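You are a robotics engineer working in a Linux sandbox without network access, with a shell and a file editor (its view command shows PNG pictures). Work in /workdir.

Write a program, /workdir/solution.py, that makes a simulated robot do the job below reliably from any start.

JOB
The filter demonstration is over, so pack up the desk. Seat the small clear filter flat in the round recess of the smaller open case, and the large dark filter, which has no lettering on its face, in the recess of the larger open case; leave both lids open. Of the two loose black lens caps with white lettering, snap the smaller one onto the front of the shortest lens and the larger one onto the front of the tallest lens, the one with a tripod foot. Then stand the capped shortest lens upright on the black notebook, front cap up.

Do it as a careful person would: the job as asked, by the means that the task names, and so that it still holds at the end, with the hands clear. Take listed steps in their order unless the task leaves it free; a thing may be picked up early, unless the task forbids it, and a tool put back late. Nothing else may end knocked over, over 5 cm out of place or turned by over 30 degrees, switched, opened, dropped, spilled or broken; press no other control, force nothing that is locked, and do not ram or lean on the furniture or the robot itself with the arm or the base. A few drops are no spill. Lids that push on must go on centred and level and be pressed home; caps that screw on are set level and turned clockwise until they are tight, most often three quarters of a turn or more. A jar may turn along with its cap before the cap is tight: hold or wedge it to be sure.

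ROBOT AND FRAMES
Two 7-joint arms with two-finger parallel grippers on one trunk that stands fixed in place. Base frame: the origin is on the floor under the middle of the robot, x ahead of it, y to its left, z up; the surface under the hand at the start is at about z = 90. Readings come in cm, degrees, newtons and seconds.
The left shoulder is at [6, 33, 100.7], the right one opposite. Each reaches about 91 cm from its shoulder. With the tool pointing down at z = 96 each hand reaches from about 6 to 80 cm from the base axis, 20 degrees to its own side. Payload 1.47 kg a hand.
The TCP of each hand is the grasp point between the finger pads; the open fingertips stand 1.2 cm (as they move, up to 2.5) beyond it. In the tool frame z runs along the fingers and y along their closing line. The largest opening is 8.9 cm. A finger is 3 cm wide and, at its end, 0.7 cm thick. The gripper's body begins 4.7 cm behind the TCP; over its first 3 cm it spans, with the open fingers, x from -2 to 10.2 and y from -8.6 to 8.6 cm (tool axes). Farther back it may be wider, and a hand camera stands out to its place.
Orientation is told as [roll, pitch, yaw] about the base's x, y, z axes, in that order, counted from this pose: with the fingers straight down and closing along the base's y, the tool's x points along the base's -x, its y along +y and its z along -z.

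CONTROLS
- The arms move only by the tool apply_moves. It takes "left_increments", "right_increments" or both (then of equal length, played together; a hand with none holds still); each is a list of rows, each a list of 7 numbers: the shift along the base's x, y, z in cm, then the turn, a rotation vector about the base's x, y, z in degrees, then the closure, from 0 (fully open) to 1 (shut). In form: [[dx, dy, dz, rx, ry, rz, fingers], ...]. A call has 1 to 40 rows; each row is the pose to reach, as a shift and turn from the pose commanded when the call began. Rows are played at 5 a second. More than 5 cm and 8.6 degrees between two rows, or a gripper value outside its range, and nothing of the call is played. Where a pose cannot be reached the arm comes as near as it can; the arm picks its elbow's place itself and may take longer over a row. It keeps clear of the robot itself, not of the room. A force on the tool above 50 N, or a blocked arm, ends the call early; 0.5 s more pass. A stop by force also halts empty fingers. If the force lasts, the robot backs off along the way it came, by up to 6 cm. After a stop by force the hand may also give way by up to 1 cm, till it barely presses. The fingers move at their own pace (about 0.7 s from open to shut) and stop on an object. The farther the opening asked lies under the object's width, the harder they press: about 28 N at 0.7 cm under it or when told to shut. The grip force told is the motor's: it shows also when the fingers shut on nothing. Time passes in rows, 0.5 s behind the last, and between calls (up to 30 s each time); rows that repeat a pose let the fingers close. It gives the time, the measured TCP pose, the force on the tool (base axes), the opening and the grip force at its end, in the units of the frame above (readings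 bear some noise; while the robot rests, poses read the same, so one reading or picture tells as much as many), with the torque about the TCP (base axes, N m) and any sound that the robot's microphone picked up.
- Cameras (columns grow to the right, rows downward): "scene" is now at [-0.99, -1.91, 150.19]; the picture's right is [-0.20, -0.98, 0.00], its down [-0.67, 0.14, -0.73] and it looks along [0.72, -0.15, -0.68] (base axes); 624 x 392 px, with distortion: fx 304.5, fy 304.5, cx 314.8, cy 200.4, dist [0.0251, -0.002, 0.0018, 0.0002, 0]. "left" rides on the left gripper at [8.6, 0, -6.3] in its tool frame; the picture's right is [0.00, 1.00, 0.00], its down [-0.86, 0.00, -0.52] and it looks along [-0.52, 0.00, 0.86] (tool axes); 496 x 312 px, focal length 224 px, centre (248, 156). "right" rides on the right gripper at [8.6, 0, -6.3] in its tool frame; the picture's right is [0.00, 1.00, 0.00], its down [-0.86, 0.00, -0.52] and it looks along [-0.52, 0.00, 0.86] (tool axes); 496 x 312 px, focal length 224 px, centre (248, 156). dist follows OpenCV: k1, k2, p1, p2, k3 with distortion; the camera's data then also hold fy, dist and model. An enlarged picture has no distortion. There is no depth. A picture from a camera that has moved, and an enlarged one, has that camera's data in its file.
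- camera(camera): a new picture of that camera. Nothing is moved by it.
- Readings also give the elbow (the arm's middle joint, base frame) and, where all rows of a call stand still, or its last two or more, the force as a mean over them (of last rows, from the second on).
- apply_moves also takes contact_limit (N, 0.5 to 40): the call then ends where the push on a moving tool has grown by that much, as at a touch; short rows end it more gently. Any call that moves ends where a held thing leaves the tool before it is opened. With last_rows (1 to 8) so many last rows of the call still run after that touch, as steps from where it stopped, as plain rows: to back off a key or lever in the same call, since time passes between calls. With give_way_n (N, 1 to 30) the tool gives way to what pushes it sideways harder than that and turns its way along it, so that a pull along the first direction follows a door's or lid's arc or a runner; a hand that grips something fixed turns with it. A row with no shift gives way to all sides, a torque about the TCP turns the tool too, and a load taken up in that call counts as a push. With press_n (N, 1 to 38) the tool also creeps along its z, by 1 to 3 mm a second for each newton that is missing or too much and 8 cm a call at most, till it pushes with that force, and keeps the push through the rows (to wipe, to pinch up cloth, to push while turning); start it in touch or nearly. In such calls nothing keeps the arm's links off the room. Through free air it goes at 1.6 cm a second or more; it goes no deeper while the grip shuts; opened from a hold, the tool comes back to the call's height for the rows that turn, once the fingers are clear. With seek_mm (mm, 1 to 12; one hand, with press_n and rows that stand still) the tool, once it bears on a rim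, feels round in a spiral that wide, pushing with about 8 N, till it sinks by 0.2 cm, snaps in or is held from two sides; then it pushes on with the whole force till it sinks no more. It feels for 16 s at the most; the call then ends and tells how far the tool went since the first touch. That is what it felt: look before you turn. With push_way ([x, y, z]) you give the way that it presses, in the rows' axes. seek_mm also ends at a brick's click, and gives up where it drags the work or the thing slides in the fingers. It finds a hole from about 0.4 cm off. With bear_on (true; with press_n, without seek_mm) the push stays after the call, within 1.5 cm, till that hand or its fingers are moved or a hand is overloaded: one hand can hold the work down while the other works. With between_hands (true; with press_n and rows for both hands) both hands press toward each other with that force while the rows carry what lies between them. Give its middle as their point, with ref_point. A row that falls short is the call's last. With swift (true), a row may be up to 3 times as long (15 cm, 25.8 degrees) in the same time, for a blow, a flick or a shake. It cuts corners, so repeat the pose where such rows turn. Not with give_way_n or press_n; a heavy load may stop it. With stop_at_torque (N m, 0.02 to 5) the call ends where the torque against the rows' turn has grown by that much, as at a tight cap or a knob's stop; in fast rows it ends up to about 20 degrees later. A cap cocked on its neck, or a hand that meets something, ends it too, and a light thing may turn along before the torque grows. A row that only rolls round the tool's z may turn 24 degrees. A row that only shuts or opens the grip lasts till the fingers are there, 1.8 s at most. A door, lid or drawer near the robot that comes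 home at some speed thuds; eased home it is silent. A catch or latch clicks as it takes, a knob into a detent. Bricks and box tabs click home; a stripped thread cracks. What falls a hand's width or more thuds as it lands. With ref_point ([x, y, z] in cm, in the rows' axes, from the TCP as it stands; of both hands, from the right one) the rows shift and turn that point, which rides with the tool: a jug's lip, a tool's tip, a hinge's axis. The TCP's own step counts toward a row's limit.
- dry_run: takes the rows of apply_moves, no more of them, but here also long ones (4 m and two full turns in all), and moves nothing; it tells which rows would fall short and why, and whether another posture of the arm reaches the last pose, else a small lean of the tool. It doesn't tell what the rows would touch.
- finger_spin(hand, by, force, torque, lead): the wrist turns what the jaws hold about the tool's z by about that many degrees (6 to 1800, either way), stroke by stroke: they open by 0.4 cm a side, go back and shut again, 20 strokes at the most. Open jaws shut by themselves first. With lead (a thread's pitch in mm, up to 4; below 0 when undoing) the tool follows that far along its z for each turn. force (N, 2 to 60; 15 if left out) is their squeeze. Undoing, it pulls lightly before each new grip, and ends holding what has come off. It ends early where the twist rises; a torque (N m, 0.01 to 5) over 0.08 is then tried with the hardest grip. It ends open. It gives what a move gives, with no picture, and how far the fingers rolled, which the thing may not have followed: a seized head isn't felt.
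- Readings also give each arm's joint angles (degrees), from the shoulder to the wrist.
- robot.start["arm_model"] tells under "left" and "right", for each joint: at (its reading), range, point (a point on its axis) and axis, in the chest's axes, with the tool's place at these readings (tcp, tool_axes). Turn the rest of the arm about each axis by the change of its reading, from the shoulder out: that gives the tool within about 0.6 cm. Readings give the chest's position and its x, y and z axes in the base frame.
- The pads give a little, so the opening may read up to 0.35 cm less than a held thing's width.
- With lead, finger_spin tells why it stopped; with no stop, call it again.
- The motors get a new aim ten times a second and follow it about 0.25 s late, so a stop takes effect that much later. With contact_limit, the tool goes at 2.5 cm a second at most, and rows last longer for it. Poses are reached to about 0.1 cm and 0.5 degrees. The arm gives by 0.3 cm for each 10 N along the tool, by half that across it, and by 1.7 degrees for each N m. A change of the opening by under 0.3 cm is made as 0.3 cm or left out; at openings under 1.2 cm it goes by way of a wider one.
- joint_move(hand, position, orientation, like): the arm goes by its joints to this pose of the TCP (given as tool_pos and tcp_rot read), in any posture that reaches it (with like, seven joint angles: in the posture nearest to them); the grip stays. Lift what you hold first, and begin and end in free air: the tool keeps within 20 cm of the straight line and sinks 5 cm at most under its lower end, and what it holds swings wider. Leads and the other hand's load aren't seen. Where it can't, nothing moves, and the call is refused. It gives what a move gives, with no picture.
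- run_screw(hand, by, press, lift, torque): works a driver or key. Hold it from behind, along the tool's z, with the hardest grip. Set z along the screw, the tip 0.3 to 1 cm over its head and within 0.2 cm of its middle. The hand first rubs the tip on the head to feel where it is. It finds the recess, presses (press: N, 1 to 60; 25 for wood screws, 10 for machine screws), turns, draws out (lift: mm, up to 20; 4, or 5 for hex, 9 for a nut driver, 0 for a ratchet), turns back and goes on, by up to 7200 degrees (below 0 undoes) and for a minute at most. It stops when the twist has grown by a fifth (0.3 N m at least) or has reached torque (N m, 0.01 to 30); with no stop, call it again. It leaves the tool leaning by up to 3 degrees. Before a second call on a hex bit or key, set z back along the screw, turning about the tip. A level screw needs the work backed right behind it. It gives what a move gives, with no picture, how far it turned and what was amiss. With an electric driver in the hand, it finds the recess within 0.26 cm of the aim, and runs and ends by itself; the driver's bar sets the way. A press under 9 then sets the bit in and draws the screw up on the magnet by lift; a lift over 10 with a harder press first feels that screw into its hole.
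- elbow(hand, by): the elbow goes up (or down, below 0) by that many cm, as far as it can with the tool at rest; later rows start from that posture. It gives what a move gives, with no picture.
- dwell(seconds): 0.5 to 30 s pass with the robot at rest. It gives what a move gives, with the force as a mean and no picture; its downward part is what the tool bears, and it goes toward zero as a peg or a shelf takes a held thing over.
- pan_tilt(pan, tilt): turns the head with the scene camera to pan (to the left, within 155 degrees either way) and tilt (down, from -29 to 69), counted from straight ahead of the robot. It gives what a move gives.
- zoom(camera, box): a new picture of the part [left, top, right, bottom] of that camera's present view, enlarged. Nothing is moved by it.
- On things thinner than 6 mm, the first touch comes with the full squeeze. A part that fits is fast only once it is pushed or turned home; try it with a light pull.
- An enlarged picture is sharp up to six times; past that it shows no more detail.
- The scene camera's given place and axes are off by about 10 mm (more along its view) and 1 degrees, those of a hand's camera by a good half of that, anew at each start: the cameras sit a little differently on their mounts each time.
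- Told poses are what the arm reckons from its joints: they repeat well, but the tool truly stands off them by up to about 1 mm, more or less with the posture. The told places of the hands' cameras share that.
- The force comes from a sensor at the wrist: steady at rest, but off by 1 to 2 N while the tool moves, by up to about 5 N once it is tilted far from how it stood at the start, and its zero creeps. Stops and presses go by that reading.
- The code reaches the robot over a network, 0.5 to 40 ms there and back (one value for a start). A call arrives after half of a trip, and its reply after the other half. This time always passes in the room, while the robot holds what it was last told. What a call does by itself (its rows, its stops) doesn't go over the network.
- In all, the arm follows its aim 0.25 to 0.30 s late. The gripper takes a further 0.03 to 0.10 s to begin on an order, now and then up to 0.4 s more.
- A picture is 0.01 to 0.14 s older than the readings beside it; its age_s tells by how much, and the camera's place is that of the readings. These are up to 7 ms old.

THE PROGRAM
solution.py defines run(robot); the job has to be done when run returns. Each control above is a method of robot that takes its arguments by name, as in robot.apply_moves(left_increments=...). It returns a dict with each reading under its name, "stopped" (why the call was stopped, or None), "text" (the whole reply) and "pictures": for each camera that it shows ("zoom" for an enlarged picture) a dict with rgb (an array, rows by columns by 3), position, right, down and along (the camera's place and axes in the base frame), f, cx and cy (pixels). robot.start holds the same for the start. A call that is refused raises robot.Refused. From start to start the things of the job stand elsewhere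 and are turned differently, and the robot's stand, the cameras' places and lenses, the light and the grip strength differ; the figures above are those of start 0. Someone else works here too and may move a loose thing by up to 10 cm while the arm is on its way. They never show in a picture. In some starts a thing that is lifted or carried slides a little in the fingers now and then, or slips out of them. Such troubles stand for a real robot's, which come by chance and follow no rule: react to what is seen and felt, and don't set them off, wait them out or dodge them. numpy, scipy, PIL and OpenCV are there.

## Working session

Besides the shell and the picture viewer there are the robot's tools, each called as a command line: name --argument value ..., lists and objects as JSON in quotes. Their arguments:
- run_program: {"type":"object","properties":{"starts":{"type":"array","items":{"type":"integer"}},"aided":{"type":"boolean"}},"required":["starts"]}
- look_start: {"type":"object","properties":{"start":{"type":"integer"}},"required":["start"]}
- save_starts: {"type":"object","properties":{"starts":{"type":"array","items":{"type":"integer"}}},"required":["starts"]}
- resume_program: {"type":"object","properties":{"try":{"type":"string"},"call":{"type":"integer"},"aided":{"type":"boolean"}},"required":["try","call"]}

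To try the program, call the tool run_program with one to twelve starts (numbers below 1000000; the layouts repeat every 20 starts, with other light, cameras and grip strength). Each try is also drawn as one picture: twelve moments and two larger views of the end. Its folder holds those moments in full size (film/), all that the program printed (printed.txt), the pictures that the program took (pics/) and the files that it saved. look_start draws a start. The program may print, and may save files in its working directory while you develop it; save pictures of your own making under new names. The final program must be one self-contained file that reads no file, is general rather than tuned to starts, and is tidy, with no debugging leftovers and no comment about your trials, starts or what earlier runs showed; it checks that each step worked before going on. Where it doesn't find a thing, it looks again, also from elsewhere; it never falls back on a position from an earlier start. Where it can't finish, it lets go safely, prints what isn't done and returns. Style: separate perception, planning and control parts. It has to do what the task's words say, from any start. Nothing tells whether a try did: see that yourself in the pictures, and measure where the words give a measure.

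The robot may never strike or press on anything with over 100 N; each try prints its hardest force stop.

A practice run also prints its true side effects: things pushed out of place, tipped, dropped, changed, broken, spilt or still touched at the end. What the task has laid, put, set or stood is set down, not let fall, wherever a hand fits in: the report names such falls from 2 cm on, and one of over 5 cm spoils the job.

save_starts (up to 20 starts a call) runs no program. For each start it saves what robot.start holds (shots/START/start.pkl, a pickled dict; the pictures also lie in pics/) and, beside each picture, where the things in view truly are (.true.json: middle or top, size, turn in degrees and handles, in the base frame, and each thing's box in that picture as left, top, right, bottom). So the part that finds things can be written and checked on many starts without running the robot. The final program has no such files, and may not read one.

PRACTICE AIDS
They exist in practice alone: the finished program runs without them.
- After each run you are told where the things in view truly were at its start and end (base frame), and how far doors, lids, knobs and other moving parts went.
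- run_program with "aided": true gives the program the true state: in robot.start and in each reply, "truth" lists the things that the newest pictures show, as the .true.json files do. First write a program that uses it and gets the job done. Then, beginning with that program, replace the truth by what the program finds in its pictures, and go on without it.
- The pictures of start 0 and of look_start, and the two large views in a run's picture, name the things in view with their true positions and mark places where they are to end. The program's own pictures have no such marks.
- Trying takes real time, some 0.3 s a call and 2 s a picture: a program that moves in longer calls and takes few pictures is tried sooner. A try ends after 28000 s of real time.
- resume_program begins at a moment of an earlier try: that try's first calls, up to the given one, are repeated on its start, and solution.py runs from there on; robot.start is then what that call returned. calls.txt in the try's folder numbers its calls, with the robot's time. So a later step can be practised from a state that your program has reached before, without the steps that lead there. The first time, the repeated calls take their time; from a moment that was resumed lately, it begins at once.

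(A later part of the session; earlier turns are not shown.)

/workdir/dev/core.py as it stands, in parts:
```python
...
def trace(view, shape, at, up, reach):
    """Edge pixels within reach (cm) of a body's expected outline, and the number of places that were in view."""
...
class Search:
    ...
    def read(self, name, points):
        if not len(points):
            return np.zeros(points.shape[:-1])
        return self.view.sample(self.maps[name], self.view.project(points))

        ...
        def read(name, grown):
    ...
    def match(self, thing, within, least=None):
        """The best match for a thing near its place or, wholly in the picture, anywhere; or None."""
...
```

View /workdir/view/a.png

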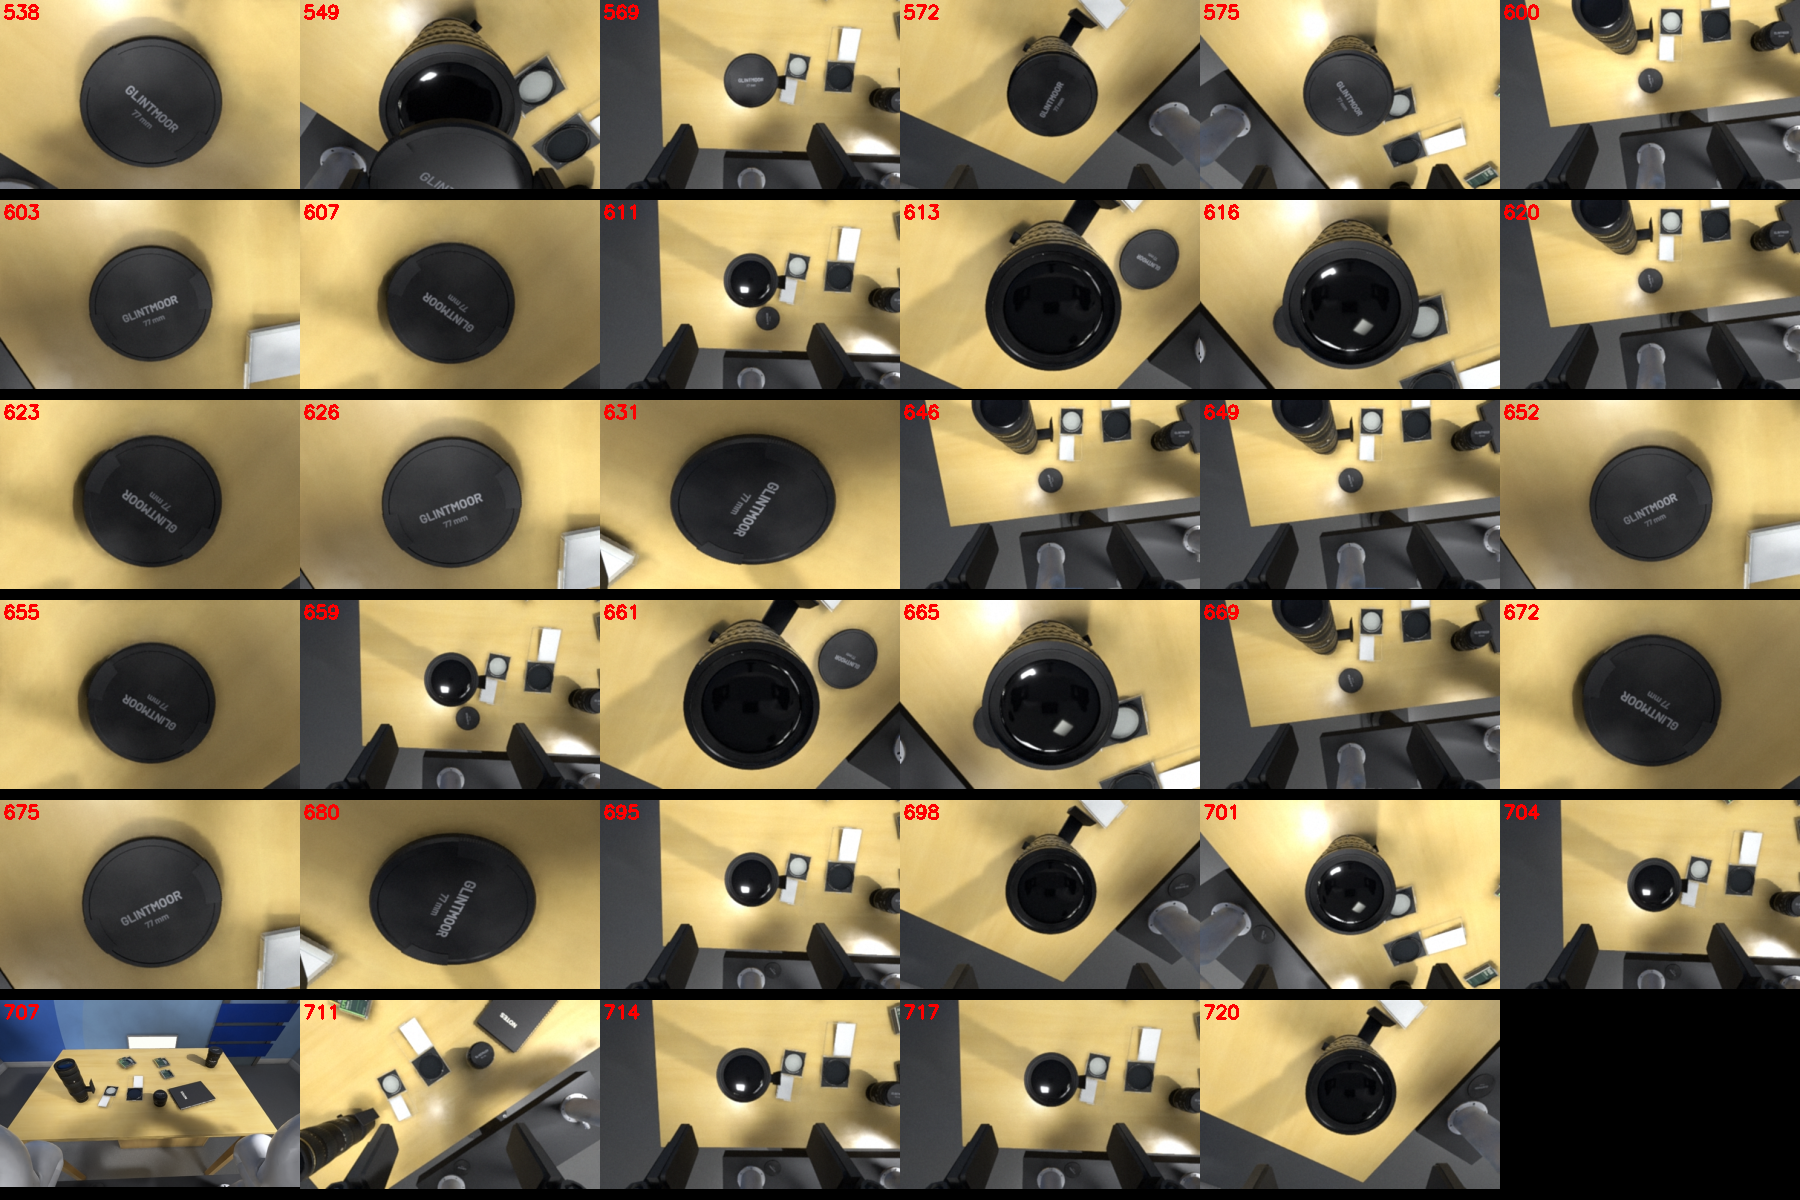

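```bash
cd /workdir; ls runs/072_start1156; grep -nE "gripped|TROUBLE|fell|true-grip|desk touch|beside|plan " runs/072_start1156/trace.txt | cut -c1-150 | tail -32; sed -n 1,3p runs/072_start1156/moves.txt | cut -c1-300; cat dev/aid.py
```

```text
calls.txt
film
film.png
log.pkl
moves.txt
pics
printed.txt
solution.py
trace.txt
338:625s #70 plan dark filter right (merit 4.31 yaw 238 lean 0)
344:651s #71 desk touch 0.19
346:653s #71 gripped dark filter right 7.80 20.4
348:657s #71 TROUBLE the right hand lost what it held
349:658s #71 fell dark filter [48.5 -9.4 t9 z89.9 y-94.0] [48.3 -9.3 90. ] [48.3 -9.3 96. ]
364:690s #74 gripped dark filter right 7.04 1.4
385:712s #78 plan dark filter right (merit 3.65 yaw 240 lean 8)
390:726s #79 beside -0.61 0.38 0.30
392:728s #79 gripped dark filter right 7.88 20.7
394:731s #79 TROUBLE the right hand lost what it held
395:732s #79 fell dark filter [37.6 -9.2 t0 z90.0 y-90.0] [35.6 -9.1 90. ] [35.6 -9.2 95.7]
452:816s #92 plan dark filter right (merit 4.31 yaw 207 lean 0)
458:839s #93 desk touch 0.17
460:841s #93 gripped dark filter right 7.92 20.7
462:844s #93 TROUBLE the right hand lost what it held
463:844s #93 fell dark filter [37.5 -9.1 t0 z90.0 y-86.0] [37.5 -9.  90. ] [37.5 -9.  95.5]
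522:916s #106 plan dark filter right (merit 4.34 yaw 207 lean 0)
527:929s #107 desk touch 0.13
529:931s #107 gripped dark filter right 7.84 19.7
533:937s #108    true-grip [-0.02  0.05  0.11] tilt 0
570:1022s #114 plan small cap right (merit 3.90 yaw 156 lean 0)
575:1035s #115 desk touch 0.15
577:1038s #115 gripped small cap right 6.00 25.8
581:1044s #116    true-grip [0.14 0.09 0.1 ] tilt 0
619:1136s #122 plan large cap left (merit 4.23 yaw 128 lean 0)
624:1152s #123 desk touch 0.07
626:1153s #123 gripped large cap left 7.88 22.9
630:1161s #124    true-grip [ 0.03  0.03 -0.1 ] tilt 1
660:1243s #128 plan short lens right (merit 4.13 yaw 196 lean 0)
665:1258s #129 beside None 0.54 0.10
667:1260s #129 gripped short lens right 7.44 22.9
670:1265s #130    true-grip [0.01 0.01 0.03] tilt 0
6 15.8 l 2 [8.62, 62.9, 126.04] 8.88 F [0.1, 0.1, -0.1]   
10 21.0 l 2 [42.88, 7.19, 124.02] 8.88 F [-0.1, -0.1, 0.1]   
14 26.3 l 11 [51.8, 1.82, 97.9] 8.88 F [0.0, 0.0, 0.0]   
from core import *
import pickle
class Rec:
    """wraps the robot: keeps the truth and every picture"""
    def __init__(s,robot):
        s.r=robot; s.start=robot.start; s.Refused=robot.Refused; s.T={}; s.log=[]; s.last={}; s.tag=''; s.take(robot.start); s.moves=open('moves.txt','w'); s.n=0
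    def take(s,r):
        for t in r.get('truth') or []: s.T[t['name']]={**s.T.get(t['name'],{}),**t}
        s.last.update({k:v for k,v in r.items() if k not in('pictures','truth','text')})
    def __getattr__(s,n):
        def f(**kw):
            r=getattr(s.r,n)(**kw); s.take(r); s.n+=1
            h=next((k[:-11] for k in kw if k.endswith('_increments')),None)
            if h:
                tt=' '.join(f"{k}:{s.T[v]['centre']}t{s.T[v].get('tilt')}z{s.T[v].get('foot_top_z')}" for k,v in NAMES.items() if k in('uv','pol','c58','c77','cap58','cap77') and 'centre' in s.T.get(v,{}) and np.hypot(*(np.array(s.T[v]['centre'])-r[h+'_tool_pos'])[:2])<7)
                print(s.n,r['time_s'],h[0],len(kw[h+'_increments']),*[f'{k[:5]}={v}' for k,v in kw.items() if k in('contact_limit','press_n')],r[h+'_tool_pos'],r[h+'_finger_gap'],'F',r[h+'_force'],tt.replace(', ',' '),str(r['stopped'] or '')[:70],r.get('heard',''),*[k for k in r if 'leant' in k],file=s.moves,flush=True)
            for c,p in r['pictures'].items():
                s.log.append(dict(tag=s.tag,cam=kw.get('camera',c),box=kw.get('box'),pic=p,read=dict(s.last),T=dict(s.T)))
            return r
        return f
    def save(s,n='log.pkl'): pickle.dump(s.log,open(n,'wb'))
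    def c(s,n): t=s.T[n]; return np.array(t.get('centre',t.get('top')),float)
NAMES=dict(uv='58mm UV filter',pol='77mm polarizing filter',c58='58mm UV filter case',c77='77mm polarizing filter case',prime='standard prime lens',tele='telephoto zoom lens',cap58='standard prime front cap',cap77='telephoto zoom front cap',book='notebook')
def true_obstacles(rec):
    t=rec.c(NAMES['tele']); yaw=rec.T[NAMES['tele']]['yaw']
    return [Obstacle(t,113,4.4),Obstacle(t+5.8*heading(yaw),104.5,0.3,(2,2),yaw),Obstacle(rec.c(NAMES['prime']),97,3.8)]
def zoom_at(link,cam,pose,c,w):
    ax=pose.axes; pos=pose.at+ax@[8.6,0,-6.3]; r=ax@[0,1,0]; d=ax@[-.856,0,-.517]; a=ax@[-.517,0,.856]
    v=c-pos; z=v@a; u,vv=248+224.3*(v@r)/z,156+224.3*(v@d)/z; w=w*224.3/z; hh=w*312/496
    box=[max(0,int(u-w)),max(0,int(vv-hh)),min(496,int(u+w)),min(312,int(vv+hh))]
    return link.call('zoom',camera=cam,box=box)['pictures']['zoom']
def park(arm):
    k=arm.kinematics; s=1 if arm.side=='left' else -1
    at=k.shoulder+heading(s*85)*30; at[2]=126
    p=Pose(at,k.plain_yaw(at))
    if arm.aim.at[2]<122:
        at=arm.aim.at; d=flat(at-k.shoulder)
        arm.move(arm.aim.at_height(max(at[2],104)), Pose(flat(k.shoulder)+unit(d)*min(norm(d),48)+UP*123,arm.aim.yaw))
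    arm.swing(p,k.elbow_up(p))
def ready(arm,goal):
    k=arm.kinematics; d=flat(goal.at-k.shoulder); at=flat(k.shoulder)+unit(d)*np.clip(norm(d),25,46)+UP*123
    p=Pose(at,goal.yaw); arm.swing(p,k.elbow_up(p))
```

```bash
cd /workdir; cat src/d_control.py
```

```text
# ======================================================================================
# Control
# ======================================================================================

class Trouble(Exception):
    """A step went wrong; the job looks again and repeats it."""


class Moved(Trouble):
    """A thing is no longer where it was measured."""


class Slipped(Trouble):
    """A thing has left the fingers."""


class Blocked(Trouble):
    """There is no clear way to a place."""


class Missed(Trouble):
    """The fingers did not close on the thing they were after."""


class Link:
    """The robot's calls, with the newest readings and the sounds heard since they were last asked for."""

    def __init__(self, robot):
        self.robot, self.reading, self.sounds = robot, dict(robot.start), []

    def call(self, name, **arguments):
        try:
            reply = getattr(self.robot, name)(**arguments)
        except self.robot.Refused as refusal:
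            raise Trouble(f"{name} was refused: {refusal}") from None
        self.reading.update(reply)
        if reply.get("heard"):
            self.sounds.append(str(reply["heard"]))
        return reply

    def heard(self):
        sounds, self.sounds = " ".join(self.sounds), []
        return sounds


class Arm:
    """Moves one arm.  Keeps the commanded pose (aim), since rows count from it."""
    ROWS_A_CALL = 20

    def __init__(self, link, side):
        self.link, self.side = link, side
        start = link.reading
        self.kinematics = Kinematics(start["arm_model"][side], start["chest position"], start["chest axes"])
        self.aim, self.opening, self.loaded = self.pose, FULL_GAP, False
        self.dither = np.random.default_rng(0)

    def read(self, name):
        return np.array(self.link.reading[f"{self.side}_{name}"], float)

    @property
    def joints(self):
        return self.read("joint angles")

    @property
    def gap(self):
        return float(self.read("finger_gap"))

    @property
    def gripping(self):
        return self.gap > self.opening + 0.2

    @property
    def pose(self):
        axes = Rotation.from_euler("xyz", self.read("tcp_rot"), degrees=True).as_matrix() @ TOOL_DOWN
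        return self.kinematics.pose_of(self.read("tool_pos"), axes, self.joints)

    def play(self, poses, **options):
        """Runs through poses; tells why it stopped, or None.

        Empty fingertips that lift off what they pressed on may be told to have lost it; then the move goes on."""
        closure = float(np.clip(1 - self.opening / FULL_GAP, 0, 1))
        for first in range(0, len(poses), self.ROWS_A_CALL):
            part, back = poses[first:first + self.ROWS_A_CALL], self.aim.axes.T
            rows = [[*map(float, p.at - self.aim.at),
                     *map(float, Rotation.from_matrix(p.axes @ back).as_rotvec(degrees=True)), closure] for p in part]
            reply = self.link.call("apply_moves", **{f"{self.side}_increments": rows}, **options)
            self.aim, pose = part[-1], self.pose
            if reply["stopped"] or norm(pose.at - self.aim.at) > 0.2:
                self.aim = pose if norm(pose.up - self.aim.up) > 0.015 or abs(pose.yaw - self.aim.yaw) > 1 \
                    else replace(self.aim, at=pose.at)
            if complaints := [key for key in reply if "leant on" in key]:
                raise Trouble(complaints[0])
            if reply["stopped"] and "left the tool" in reply["stopped"] and not self.loaded:
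                reached = int(np.argmin([norm(p.at - pose.at) for p in part]))
                note("lifted off", reached)
                return self.play(poses[first + reached:], **options)
            if reply["stopped"]:
                return reply["stopped"]
        return None

    def check_load(self, stopped):
        if stopped and "left the tool" in stopped:
            raise Slipped(f"the {self.side} hand lost what it held")

    def move(self, *waypoints, step=4.0, rest=0):
        """Goes through free air, and rests for so many rows at each waypoint."""
        poses = [pose for start, goal in zip((self.aim,) + waypoints, waypoints)
                 for pose in between(start, [goal], step) + [goal] * rest]
        stopped = self.play(poses)
        if not stopped and norm(self.pose.at - poses[-1].at) > 0.2:
            stopped = self.play(between(self.aim, poses[-1:], min(step, 1.0)))
        self.check_load(stopped)
        if stopped or norm(self.pose.at - poses[-1].at) > 0.5:
            raise Trouble(f"the {self.side} arm did not arrive: {stopped or 'out of reach'}")

    def swing(self, pose, joints):
        """Goes by the joints to a pose in a given posture; tells whether it got there."""
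        angles = Rotation.from_matrix(pose.axes @ TOOL_DOWN).as_euler("xyz", degrees=True)
        try:
            self.link.call("joint_move", hand=self.side, position=[*map(float, pose.at)],
                           orientation=[*map(float, angles)], like=[*map(float, joints)])
        except Trouble:
            return False
        self.aim = self.pose
        arrived = norm(self.aim.at - pose.at) < 0.5
        if arrived:
            self.aim = replace(pose, yaw=self.aim.yaw + wrapped(pose.yaw - self.aim.yaw))
        return arrived

    def set_fingers(self, opening):
        self.opening = min(opening, FULL_GAP)
        self.play([self.aim] * 2)
        self.loaded = self.gripping

    def weigh(self):
        """How hard the tool is drawn down at rest, but for the sensor's zero."""
        self.play([self.aim] * 4)
        return -float(self.read("force")[2])

    def touch(self, goal, force=2.0, step=0.1):
        """Creeps to a pose; tells whether it met something on the way."""
        stopped = self.play(between(self.aim, [goal], step), contact_limit=force)
        self.check_load(stopped)
        return bool(stopped)

    def press(self, force, along=np.zeros(3)):
        """Pushes down for a moment, and perhaps moves sideways meanwhile; tells why it stopped, or None."""
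        poses = between(self.aim, [self.aim.shifted(along)], 0.35)
        stopped = self.play(poses + poses[-1:] * 4, press_n=force, push_way=[0.0, 0.0, -1.0])
        self.aim = replace(self.aim, at=self.pose.at)
        return stopped

    def settle(self, goal, sideways=0.03, height=0.04):
        """Brings the measured TCP close to the goal.  The joints move in small steps, so the aim is varied."""
        for attempt in range(25):
            error, slack = goal.at - self.pose.at, 1 + attempt / 8
            if norm(error[:2]) <= sideways * slack and abs(error[2]) <= height * slack:
                note("settled", attempt, error.round(2), level=1)
                return
            up = unit(goal.up + flat(self.dither.uniform(-0.005, 0.005, 3)))
            self.play([Pose(goal.at + np.clip(error / 2, -0.05, 0.05), goal.yaw, up)])


class Camera:
    """Takes enlarged pictures; these have no distortion."""

    def __init__(self, link, name):
        first = link.robot.start["pictures"][name]
        self.link, self.name, self.mount = link, name, Mount(first)
        self.whole = View(first, self.mount)

    def zoom(self, points=None):
        """A picture of the part of the view that holds these points, or of all of it."""
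        low, high = np.zeros(2), np.array(self.whole.size, float)
        if points is not None:
            pixels = self.whole.project(points)
            middle, half = (pixels.max(0) + pixels.min(0)) / 2, np.ptp(pixels, axis=0) / 2 + 4
            half = np.minimum(np.clip((half / high).max(), 0.06, 0.5) * high, high / 2)
            middle = np.clip(middle, half, high - half)
            low, high = middle - half, middle + half
        box = [*map(int, np.round(np.r_[low, high]))]
        return View(self.link.call("zoom", camera=self.name, box=box)["pictures"]["zoom"], self.mount)


class HandCamera(Camera):
    def __init__(self, link, arm):
        super().__init__(link, arm.side)
        self.arm, pose = arm, arm.pose
        self.offset, self.turn = (self.whole.told_at - pose.at) @ pose.axes, pose.axes.T @ self.whole.told_axes

    def from_pose(self, pose):
        """The whole view's geometry with the tool at a pose."""
        self.whole.told_at, self.whole.told_axes = pose.at + pose.axes @ self.offset, pose.axes @ self.turn
        return self.whole

    def zoom(self, points=None):
        pose = self.arm.pose
        self.from_pose(pose)
        view = super().zoom(points)
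        view.cover(finger_hulls(pose, self.arm.gap))
        return view
```

```bash
cd /workdir; cat > dev/slipstat.py <<'E'
import glob,re,collections,numpy as np
rows=[]
for d in sorted(glob.glob('runs/0[4-7]*_start*')):
    try: L=open(d+'/trace.txt').read().splitlines()
    except: continue
    if not any(l.startswith('END') for l in L) or any('TEST' in l for l in L): continue
    cur=None
    for l in L:
        m=re.match(r'(\d+)s #\d+ gripped (.*) (left|right) ([\d.]+) ([\d.]+)',l)
        if m:
            if float(m[5])>8: cur=dict(run=d,t=int(m[1]),thing=m[2],side=m[3],gap=float(m[4]),F=float(m[5]),lost=None); rows.append(cur)
            else: cur=None
        m=re.match(r'(\d+)s #\d+ TROUBLE (.*)',l)
        if m and cur and ('lost what' in m[2] or 'slipped' in m[2]) and cur['lost'] is None: cur['lost']=int(m[1])-cur['t']
print(len(rows),'grips',sum(r['lost'] is not None for r in rows),'lost')
by=collections.defaultdict(list)
for r in rows: by[r['thing']].append(r)
for k,v in by.items():
    lost=[r for r in v if r['lost'] is not None]; ok=[r for r in v if r['lost'] is None]
    print(k,len(v),len(lost),'F lost',np.round(np.mean([r['F'] for r in lost]),1) if lost else None,'F ok',np.round(np.mean([r['F'] for r in ok]),1),'after',sorted(r['lost'] for r in lost))
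per=collections.defaultdict(list)
for r in rows: per[r['run']].append(r)
print(collections.Counter(sum(x['lost'] is not None for x in v) for v in per.values()))
for k,v in per.items():
    if sum(x['lost'] is not None for x in v)>=2: print(k[5:],' '.join(f"{x['thing'][0]}{x['thing'].split()[1][0]}{x['F']:.0f}{'' if x['lost'] is None else '!'}" for x in v))
E
python3 dev/slipstat.py
```

```text
787 grips 37 lost
clear filter 169 7 F lost 25.2 F ok 24.6 after [3, 5, 5, 5, 5, 7, 20]
dark filter 250 23 F lost 24.4 F ok 24.2 after [1, 2, 2, 2, 2, 2, 2, 3, 3, 3, 3, 4, 4, 4, 4, 4, 4, 5, 5, 5, 10, 12, 14]
small cap 138 3 F lost 22.6 F ok 23.1 after [3, 4, 14]
large cap 130 4 F lost 24.7 F ok 23.9 after [4, 5, 7, 16]
short lens 100 0 F lost None F ok 24.4 after []
Counter({0: 78, 1: 9, 3: 5, 2: 4, 5: 1})
059_start1061 cf27 cf25 cf27 cf23 cf28 df16! df27 df24 df22 df27! df23 df28! df27 sc28 sc23 sc22 lc23 sl25
059_start1066 cf23 cf23 cf23 df28 df27 df27 df27! df27 df27! df24 df25! df28 sc27 lc28 sl24
059_start1076 df23 cf27 df26 df27 df28 df27 df27 df22 df22 sc23! sc23 sc22 lc28! lc28 lc23 sl24
063_start1083 cf28! cf27 cf24 cf28 cf27 cf23 cf23 df27! df28! df27 sc22 lc22 sl25
070_start1131 df27 cf28 df28! df27 df27 sc22 lc28! lc27 lc23 sl25
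070_start1133 df27 cf28 df22 sc22! sc23! sc23 sc22 lc23 sl26
070_start1138 cf27! cf27 cf22! cf22 cf22! cf28 cf28 cf21 cf28 cf27 df23 sc23 lc23 sl24
072_start1156 df26 cf23 df20! df21! df21! df20 sc26 lc23 sl23
072_start1158 cf28 df27! df27! df27! df23 df24! df23 sc23 lc22! lc23 lc23 sl25
072_start1175 df21 cf27 df21! df23! df27 df28 sc23 lc23 sl24
```

```bash
cd /workdir; cat > dev/slidestat.py <<'E'
import glob,re,collections,numpy as np
out=collections.defaultdict(list)
for d in sorted(glob.glob('runs/0[4-7]*_start*')):
    try: L=open(d+'/trace.txt').read().splitlines()
    except: continue
    if not any(l.startswith('END') for l in L) or any('TEST' in l for l in L): continue
    n=sum('lost what' in l or 'slipped' in l for l in L)
    for l in L:
        m=re.match(r'(\d+)s #\d+ gripped (.*) (left|right) ([\d.]+) ([\d.]+)',l)
        if m: th=m[2]
        m=re.search(r'true-grip \[(.*)\] tilt (\S+)',l)
        if m:
            v=np.array(m[1].split(),float); out[th].append((d[5:],n,v,m[2]))
for k,v in out.items():
    a=np.array([x[2] for x in v]); med=np.median(a,0); print(k,len(v),med)
    for x in v:
        if np.abs(x[2]-med).max()>0.3 or (x[3]!='None' and float(x[3])>3): print('    ',*x)
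E
python3 dev/slidestat.py | head -70; grep -nE "^(TIP_HEIGHT|CAP_|HOVER|PLAY|RELEASE|TOUCH_GAP)" src/*.py; grep -n "def planned_grip" -A12 src/c_plan.py; grep -n "class Grip" -A42 src/*.py | cut -d- -f3-
```

```text
clear filter 209 [ 0.    0.   -0.03]
     040_start87 0 [ 0.    0.01 -0.03] 5
     053_start1049 0 [ 0.01 -0.03 -0.1 ] 10
     053_start1052 0 [-0.39 -0.05 -0.2 ] 5
     054_start1050 0 [-0.05 -0.07 -0.37] 3
     063_start1083 3 [ 0.45 -0.    0.17] 2
dark filter 254 [ 0.01   0.005 -0.035]
     042_start91 0 [-0.01 -0.   -0.09] 7
     042_start92 0 [ 0.03 -0.   -0.13] 5
     043_start41 0 [-0.22  0.06  3.12] 2
     043_start41 0 [-0.12  0.01 -0.18] 4
     049_start1032 1 [ 0.1   0.08 -0.07] 6
     049_start1032 1 [-0.08  0.29  2.67] 11
     049_start1039 0 [ 0.01 -0.04  0.83] 4
     053_start1038 0 [ 0.34 -0.04 -0.04] 3
     053_start1038 0 [0.48 0.   0.09] 1
     053_start1041 0 [ 0.08 -0.04 -0.27] 4
     053_start1041 0 [ 0.03  0.07 -0.29] 7
     053_start1052 0 [ 0.03 -0.06  0.01] 5
     054_start1032 0 [ 0.06  0.08 -0.09] 6
     063_start1080 0 [ 0.58 -0.01 -0.22] 2
small cap 189 [ 0.01  0.   -0.01]
     041_start86 0 [-0.06  0.05 -0.33] 1
     041_start98 0 [ 0.15  0.02 -0.1 ] 180
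     041_start98 0 [ 0.1  -0.02 -0.  ] 90
     041_start98 0 [-0.06  0.01 -0.44] 2
     041_start98 0 [ 0.11 -0.04 -0.12] 180
     041_start98 0 [ 0.06 -0.04 -0.19] 179
     041_start98 0 [ 0.23  0.01 -0.03] 91
large cap 176 [ 0.03   0.005 -0.01 ]
     041_start98 0 [ 0.02  0.01 -0.3 ] 5
     054_start1032 0 [-0.01  0.02 -0.41] 1
short lens 147 [ 0.02 -0.01 -0.03]
     047_start1001 0 [-0.06 -0.03  0.66] 0
     053_start1038 0 [-0.07 -0.01  0.4 ] 0
     064_start1100 1 [0.04 0.01 0.6 ] 1
     070_start1138 3 [0.17 0.12 0.45] 0
src/b2_things.py:77:CAP_SKIRT, CAP_HEIGHT = 0.28, 0.45
src/c_plan.py:223:HOVER = 3.4
src/c_plan.py:224:TOUCH_GAP = 2.5
src/c_plan.py:225:RELEASE = 0.5
src/c_plan.py:228:TIP_HEIGHT = {"clear filter": 0.38, "dark filter": 0.38, "cap": 0.4, "lens": 4.55}
src/c_plan.py:229:PLAY = {"case": 0.1, "lens": 0.2}
232:def planned_grip(thing, lean=0.0):
233-    tips = 0.0 if thing.face_down else TIP_HEIGHT[thing.kind] - abs(lean) / 100
234-    return Grip.planned(thing.width, max(tips, 0.08), lean)
235-
236-
237-def open_gap(thing):
238-    return min(FULL_GAP, thing.width + 1.4)
239-
240-
241-def seat_of(host):
242-    """Where the underside of a thing belongs on its host, and which way is up there."""
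243-    height = {"case": 0.0, "lens": host.shape.height - CAP_SKIRT, "book": host.shape.height}[host.kind]
244-    return host.at + height * host.up, host.up
src/c_plan.py:100:class Grip:
    """Where a thing sits in the hand: the middle of its underside and its up, both in the tool frame."""
    at: np.ndarray
    up: np.ndarray
    tips: float
    lean: float

    @classmethod
    def planned(cls, gap, tips, lean=0.0):
        """The fingers lean about their closing line, and their lowest corner is so high above the underside."""
        up = np.array([np.sin(np.radians(lean)), 0, -np.cos(np.radians(lean))])
        contact = np.array([-np.clip(lean / 7, -1.1, 1.1), 0, tip_reach(gap)])
        corner = np.array([-1.5 * np.sign(lean), 0, tip_reach(gap)])
        return cls(contact + ((corner - contact) @ up - tips) * up, up, tips, lean)

    def taken(self, pose, at, up):
        """The grip on a thing at a given place; the fingers centre it between them."""
        return replace(self, at=(at - pose.at) @ pose.axes * [1, 0, 1], up=up @ pose.axes)

    def thing_at(self, pose):
        return pose.at + pose.axes @ self.at, pose.axes @ self.up

    def tool_pose(self, at, up, yaw):
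        """The tool pose with a given yaw that brings the thing to a place."""
        pose = Pose(at, yaw, up)
        for _ in range(6):
            pose = replace(pose, up=unit(pose.up + up - pose.axes @ self.up))
        return pose.shifted(-pose.axes @ self.at)

    def balls(self, shape):
        """The held thing as balls in the tool frame."""
        across = np.cross([0, 1, 0], self.up)
        disc = heading_ring(20) @ [across, np.cross(self.up, across), self.up]
        return np.array([(*(self.at + z * self.up + (shape.radius - 0.3) * spoke), 0.4)
                         for z in np.arange(0.4, shape.height, 1.5) for spoke in disc])


class Kinematics:
    """One arm's joints, and the posture that it takes by itself along a row of tool poses."""
    LEAST_ELBOW = 33.0
    JOINT_MARGIN = 4.0

    def __init__(self, model, chest, chest_axes):
```

```bash
cd /workdir; grep -H "fell large cap" runs/*/trace.txt | cut -c6-170; grep -n "def viewpoints" -A32 src/c_plan.py; grep -n "def route" -A48 src/c_plan.py
```

```text
021_start49/trace.txt:625s #90 fell large cap [10.7 50.3 t175 z89.9 y-22.0] [22.3 62.8 90. ] [ 22.3  62.8 117.7]
030_start60/trace.txt:733s #87 fell large cap [46.7 18.6 t0 z112.2 y15.0] [46.3 18.3 90. ] [ 46.3  18.3 129.3]
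031_start60/trace.txt:213s #23 fell large cap [33.4 9.3 t180 z90.0 y28.0] [33.5  9.4 90. ] [33.5  9.4 95.2]
031_start60/trace.txt:276s #29 fell large cap [39.1 17.5 t9 z89.7 y-125.0] [33.4  9.3 90. ] [ 33.4   9.3 125. ]
032_start63/trace.txt:204s #31 fell large cap [59.1 32.9 t0 z112.2 y-80.0] [59.1 33.  90.1] [ 59.1  33.  117.4]
038_start96/trace.txt:926s #156 fell large cap [35.4 18.3 t0 z90.0 y-90.0] [38.  20.1 90. ] [ 38.   20.1 116.1]
041_start86/trace.txt:2136s #185 fell large cap [24.5 16.0 t45 z91.2 y109.0] [50.6 21.4 90.1] [ 50.6  21.5 117.8]
041_start98/trace.txt:2157s #186 fell large cap [51.5 14.1 t7 z111.6 y-81.0] [52. 15. 90.] [ 52.   15.  117.3]
041_start98/trace.txt:2329s #199 fell large cap [51.9 26.1 t0 z90.0 y12.0] [51.8 27.  90. ] [ 51.8  27.  117.5]
042_start97/trace.txt:860s #93 fell large cap [40.4 20.3 t4 z89.9 y-91.0] [40.4 20.4 89.9] [ 40.4  20.3 117.6]
046_start66/trace.txt:448s #37 fell large cap [52.0 20.1 t1 z115.8 y-84.0] [42.3 20.  90. ] [ 42.3  20.  117.8]
049_start1032/trace.txt:1341s #147 fell large cap [61.8 20.3 t0 z112.1 y-56.0] [61.8 20.4 89.9] [ 61.8  20.4 117.3]
049_start1036/trace.txt:860s #87 fell large cap [42.0 21.2 t0 z90.0 y-91.0] [43.4 20.6 90. ] [ 43.4  20.6 117.6]
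054_start1032/trace.txt:811s #81 fell large cap [47.8 20.2 t0 z90.0 y-87.0] [47.6 20.4 89.9] [47.9 20.  95.4]
054_start1032/trace.txt:886s #92 fell large cap [59.4 21.4 t0 z112.2 y-78.0] [59.9 22.  89.9] [ 60.5  21.4 117.6]
059_start1069/trace.txt:695s #80 fell large cap [17.2 58.7 t0 z90.0 y-25.0] [21.3 61.7 90.1] [ 21.3  61.6 117.7]
059_start1076/trace.txt:1667s #144 fell large cap [51.8 19.8 t2 z112.0 y-83.0] [51.9 20.2 90. ] [ 51.9  20.3 114.7]
070_start1131/trace.txt:889s #93 fell large cap [56.8 19.7 t5 z111.6 y-82.0] [56.9 20.1 90. ] [ 56.9  20.1 117.4]
072_start1158/trace.txt:1322s #149 fell large cap [44.7 16.2 t0 z90.0 y-82.0] [49.  16.1 90. ] [ 49.   16.1 117.7]
332:    def viewpoints(self, thing, yaw, gap, load=(), heights=(7, 11, 17, 25), margin=1.5):
333-        """Tool poses from which the camera has a thing in plain view; those near a yaw and a height come first."""
334-        plain, tall = self.kinematics.plain_yaw(thing.top), self.tall()
335-        outline = thing.top + (thing.shape.radius + margin) * heading_ring(16)
336-        yaw = plain + np.clip(yaw - plain, -160, 160)
337-        options = [(abs(turn) / 25 + rank + abs(x + 2) / 6 + abs(y) / 5 + lean / 8, yaw + turn, height, x, y, lean)
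338-                   for turn in range(-320, 321, 20) if abs(yaw + turn - plain) <= 160
339-                   for rank, height in enumerate(heights) for x in (-2, -7, 4) for y in (0, -6, 6)
340-                   for lean in ((0,) if len(load) else (0, 20))]
341-        for _, yaw, height, x, y, lean in sorted(options):
342-            up = self.leaning_out(thing.top, lean)
343-            pose = Pose(thing.top + height * up, yaw, up)
344-            pose = pose.shifted(pose.axes @ [x, y, 0])
345-            balls, view = hand_balls(pose, gap, load), self.view_from(pose)
346-            if clearance(balls, tall) < self.TRAVEL_ROOM or not view.shows(outline):
347-                continue
348-            rays = view.at + np.linspace(0.15, 0.97, 16)[:, None, None] * (outline - view.at)
349-            hidden = (np.linalg.norm(rays[..., None, :] - balls[:, :3], axis=-1) < balls[:, 3] + 0.1).any(-1)
350-            hidden |= np.any([o.distance(rays) < 0 for o in self.tall(thing)], axis=0)
351-            if hidden.any(0).mean() < 0.3 and self.kinematics.elbow_up(pose) is not None:
352-                yield pose
353-
354-    def leaning_out(self, at, lean):
355-        return unit(UP - np.tan(np.radians(lean)) * unit(flat(at - self.kinematics.shoulder)))
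356-
357-    def high_pose(self, at, height=34.0, lean=0.0, farthest=45.0):
358-        """A pose well above everything, in the direction of a place; leaning out, the camera looks straight down."""
359-        shoulder = self.kinematics.shoulder
360-        out = unit(flat(at - shoulder))
361-        at = flat(shoulder) + out * np.clip(self.distance(at) - 5, 27, farthest) + (self.desk.height + height) * UP
362-        return Pose(at, self.kinematics.plain_yaw(at), self.leaning_out(at, lean))
363-
364-    def within_reach(self, pose):
400:    def route(self, joints, start, goal, gap, load=()):
401-        """Waypoints that keep clear of everything, or come no nearer to it than the two ends are; or None."""
402-        def follow(posture, path):
403-            poses = between(path[0], path[1:], 2.0, 8.0)
404-            if all(clearance(hand_balls(pose, gap, load), obstacles) >= 0 for pose in poses):
405-                return self.kinematics.room_along(posture, poses, gap, obstacles, load, 0.0)[1]
406-            return None
407-
408-        postures = [posture for posture in (joints, self.kinematics.elbow_up(goal)) if posture is not None]
409-        ends = np.vstack([hand_balls(pose, gap, load) for pose in (start, goal)]
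410-                         + [self.kinematics.link_balls(posture) for posture in postures])
411-        for room in (self.TRAVEL_ROOM, self.LEAST_ROOM):
412-            obstacles = [replace(o, margin=min(room, clearance(ends, [o]) - 0.2)) for o in self.tall() + [self.floor]]
413-            plain = (way for way in self.plain_routes(start, goal, len(load) > 0)
414-                     if follow(joints, [start] + way) is not None)
415-            waypoints = next(plain, None) or self.detour(joints, start, goal, len(load) > 0, follow)
416-            if waypoints:
417-                return waypoints
418-        return None
419-
420-    def bare_stations(self, grip, gap, near, radius, yaw=None, turn_cost=0.003, shun=()):
421-        """Stations at places in the last wide picture with nothing but desk around them, the nearest first."""
422-        known = self.tall() + self.low() + list(shun)
423-        around = np.vstack([share * radius * heading_ring(16) for share in (0.3, 0.7, 1)])
424-        for at in sorted(self.desk.search.places(2.0, near, 40.0), key=lambda place: norm(flat(place - near))):
425-            if 25 < self.distance(at) < 66 and min(o.plan_distance(at) for o in known) > radius \
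426-                    and self.desk.cluttered(at + around).max() < 0.5:
427-                station = self.station(grip, at, UP, gap, [], yaw, turn_cost)
428-                if station and station.merit > 3:
429-                    yield station
430-
431-    def level_way(self, grip, at, roll):
432-        """Poses in which the tool turns from upright to level, facing the other arm, and brings a grip to a place."""
433-        out = np.array([0.0, np.sign(self.kinematics.shoulder[1]), 0.0])
434-        return [grip.tool_pose(at + back * out, unit(up), 180 - roll * out[1])
435-                for back, up in ((16, UP), (16, UP + out), (12, out), (0, out))]
436-
437-    def slide_station(self, case, shift):
438-        """The fingertips stand in the recess; they lean where they must."""
439-        stations = (self.station(Grip.planned(TOUCH_GAP, 0.0, lean), case.at, UP, TOUCH_GAP, [case],
440-                                 extra=(shift / 2, shift)) for lean in (0, -15, 15, -30, 30))
441-        return max(filter(None, stations), key=lambda s: s.merit - abs(s.grip.lean) / 15, default=None)
442-
443-
444-def gaps(thing, others):
445-    """The gap between a thing's footprint and each other one's; below zero, how far it must go to get clear."""
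446-    ways = heading_ring(180).T
447-    extent = (footprint(thing) @ ways).max(0)
448-    return np.array([((footprint(other) @ ways).min(0) - extent).max() for other in others])
```

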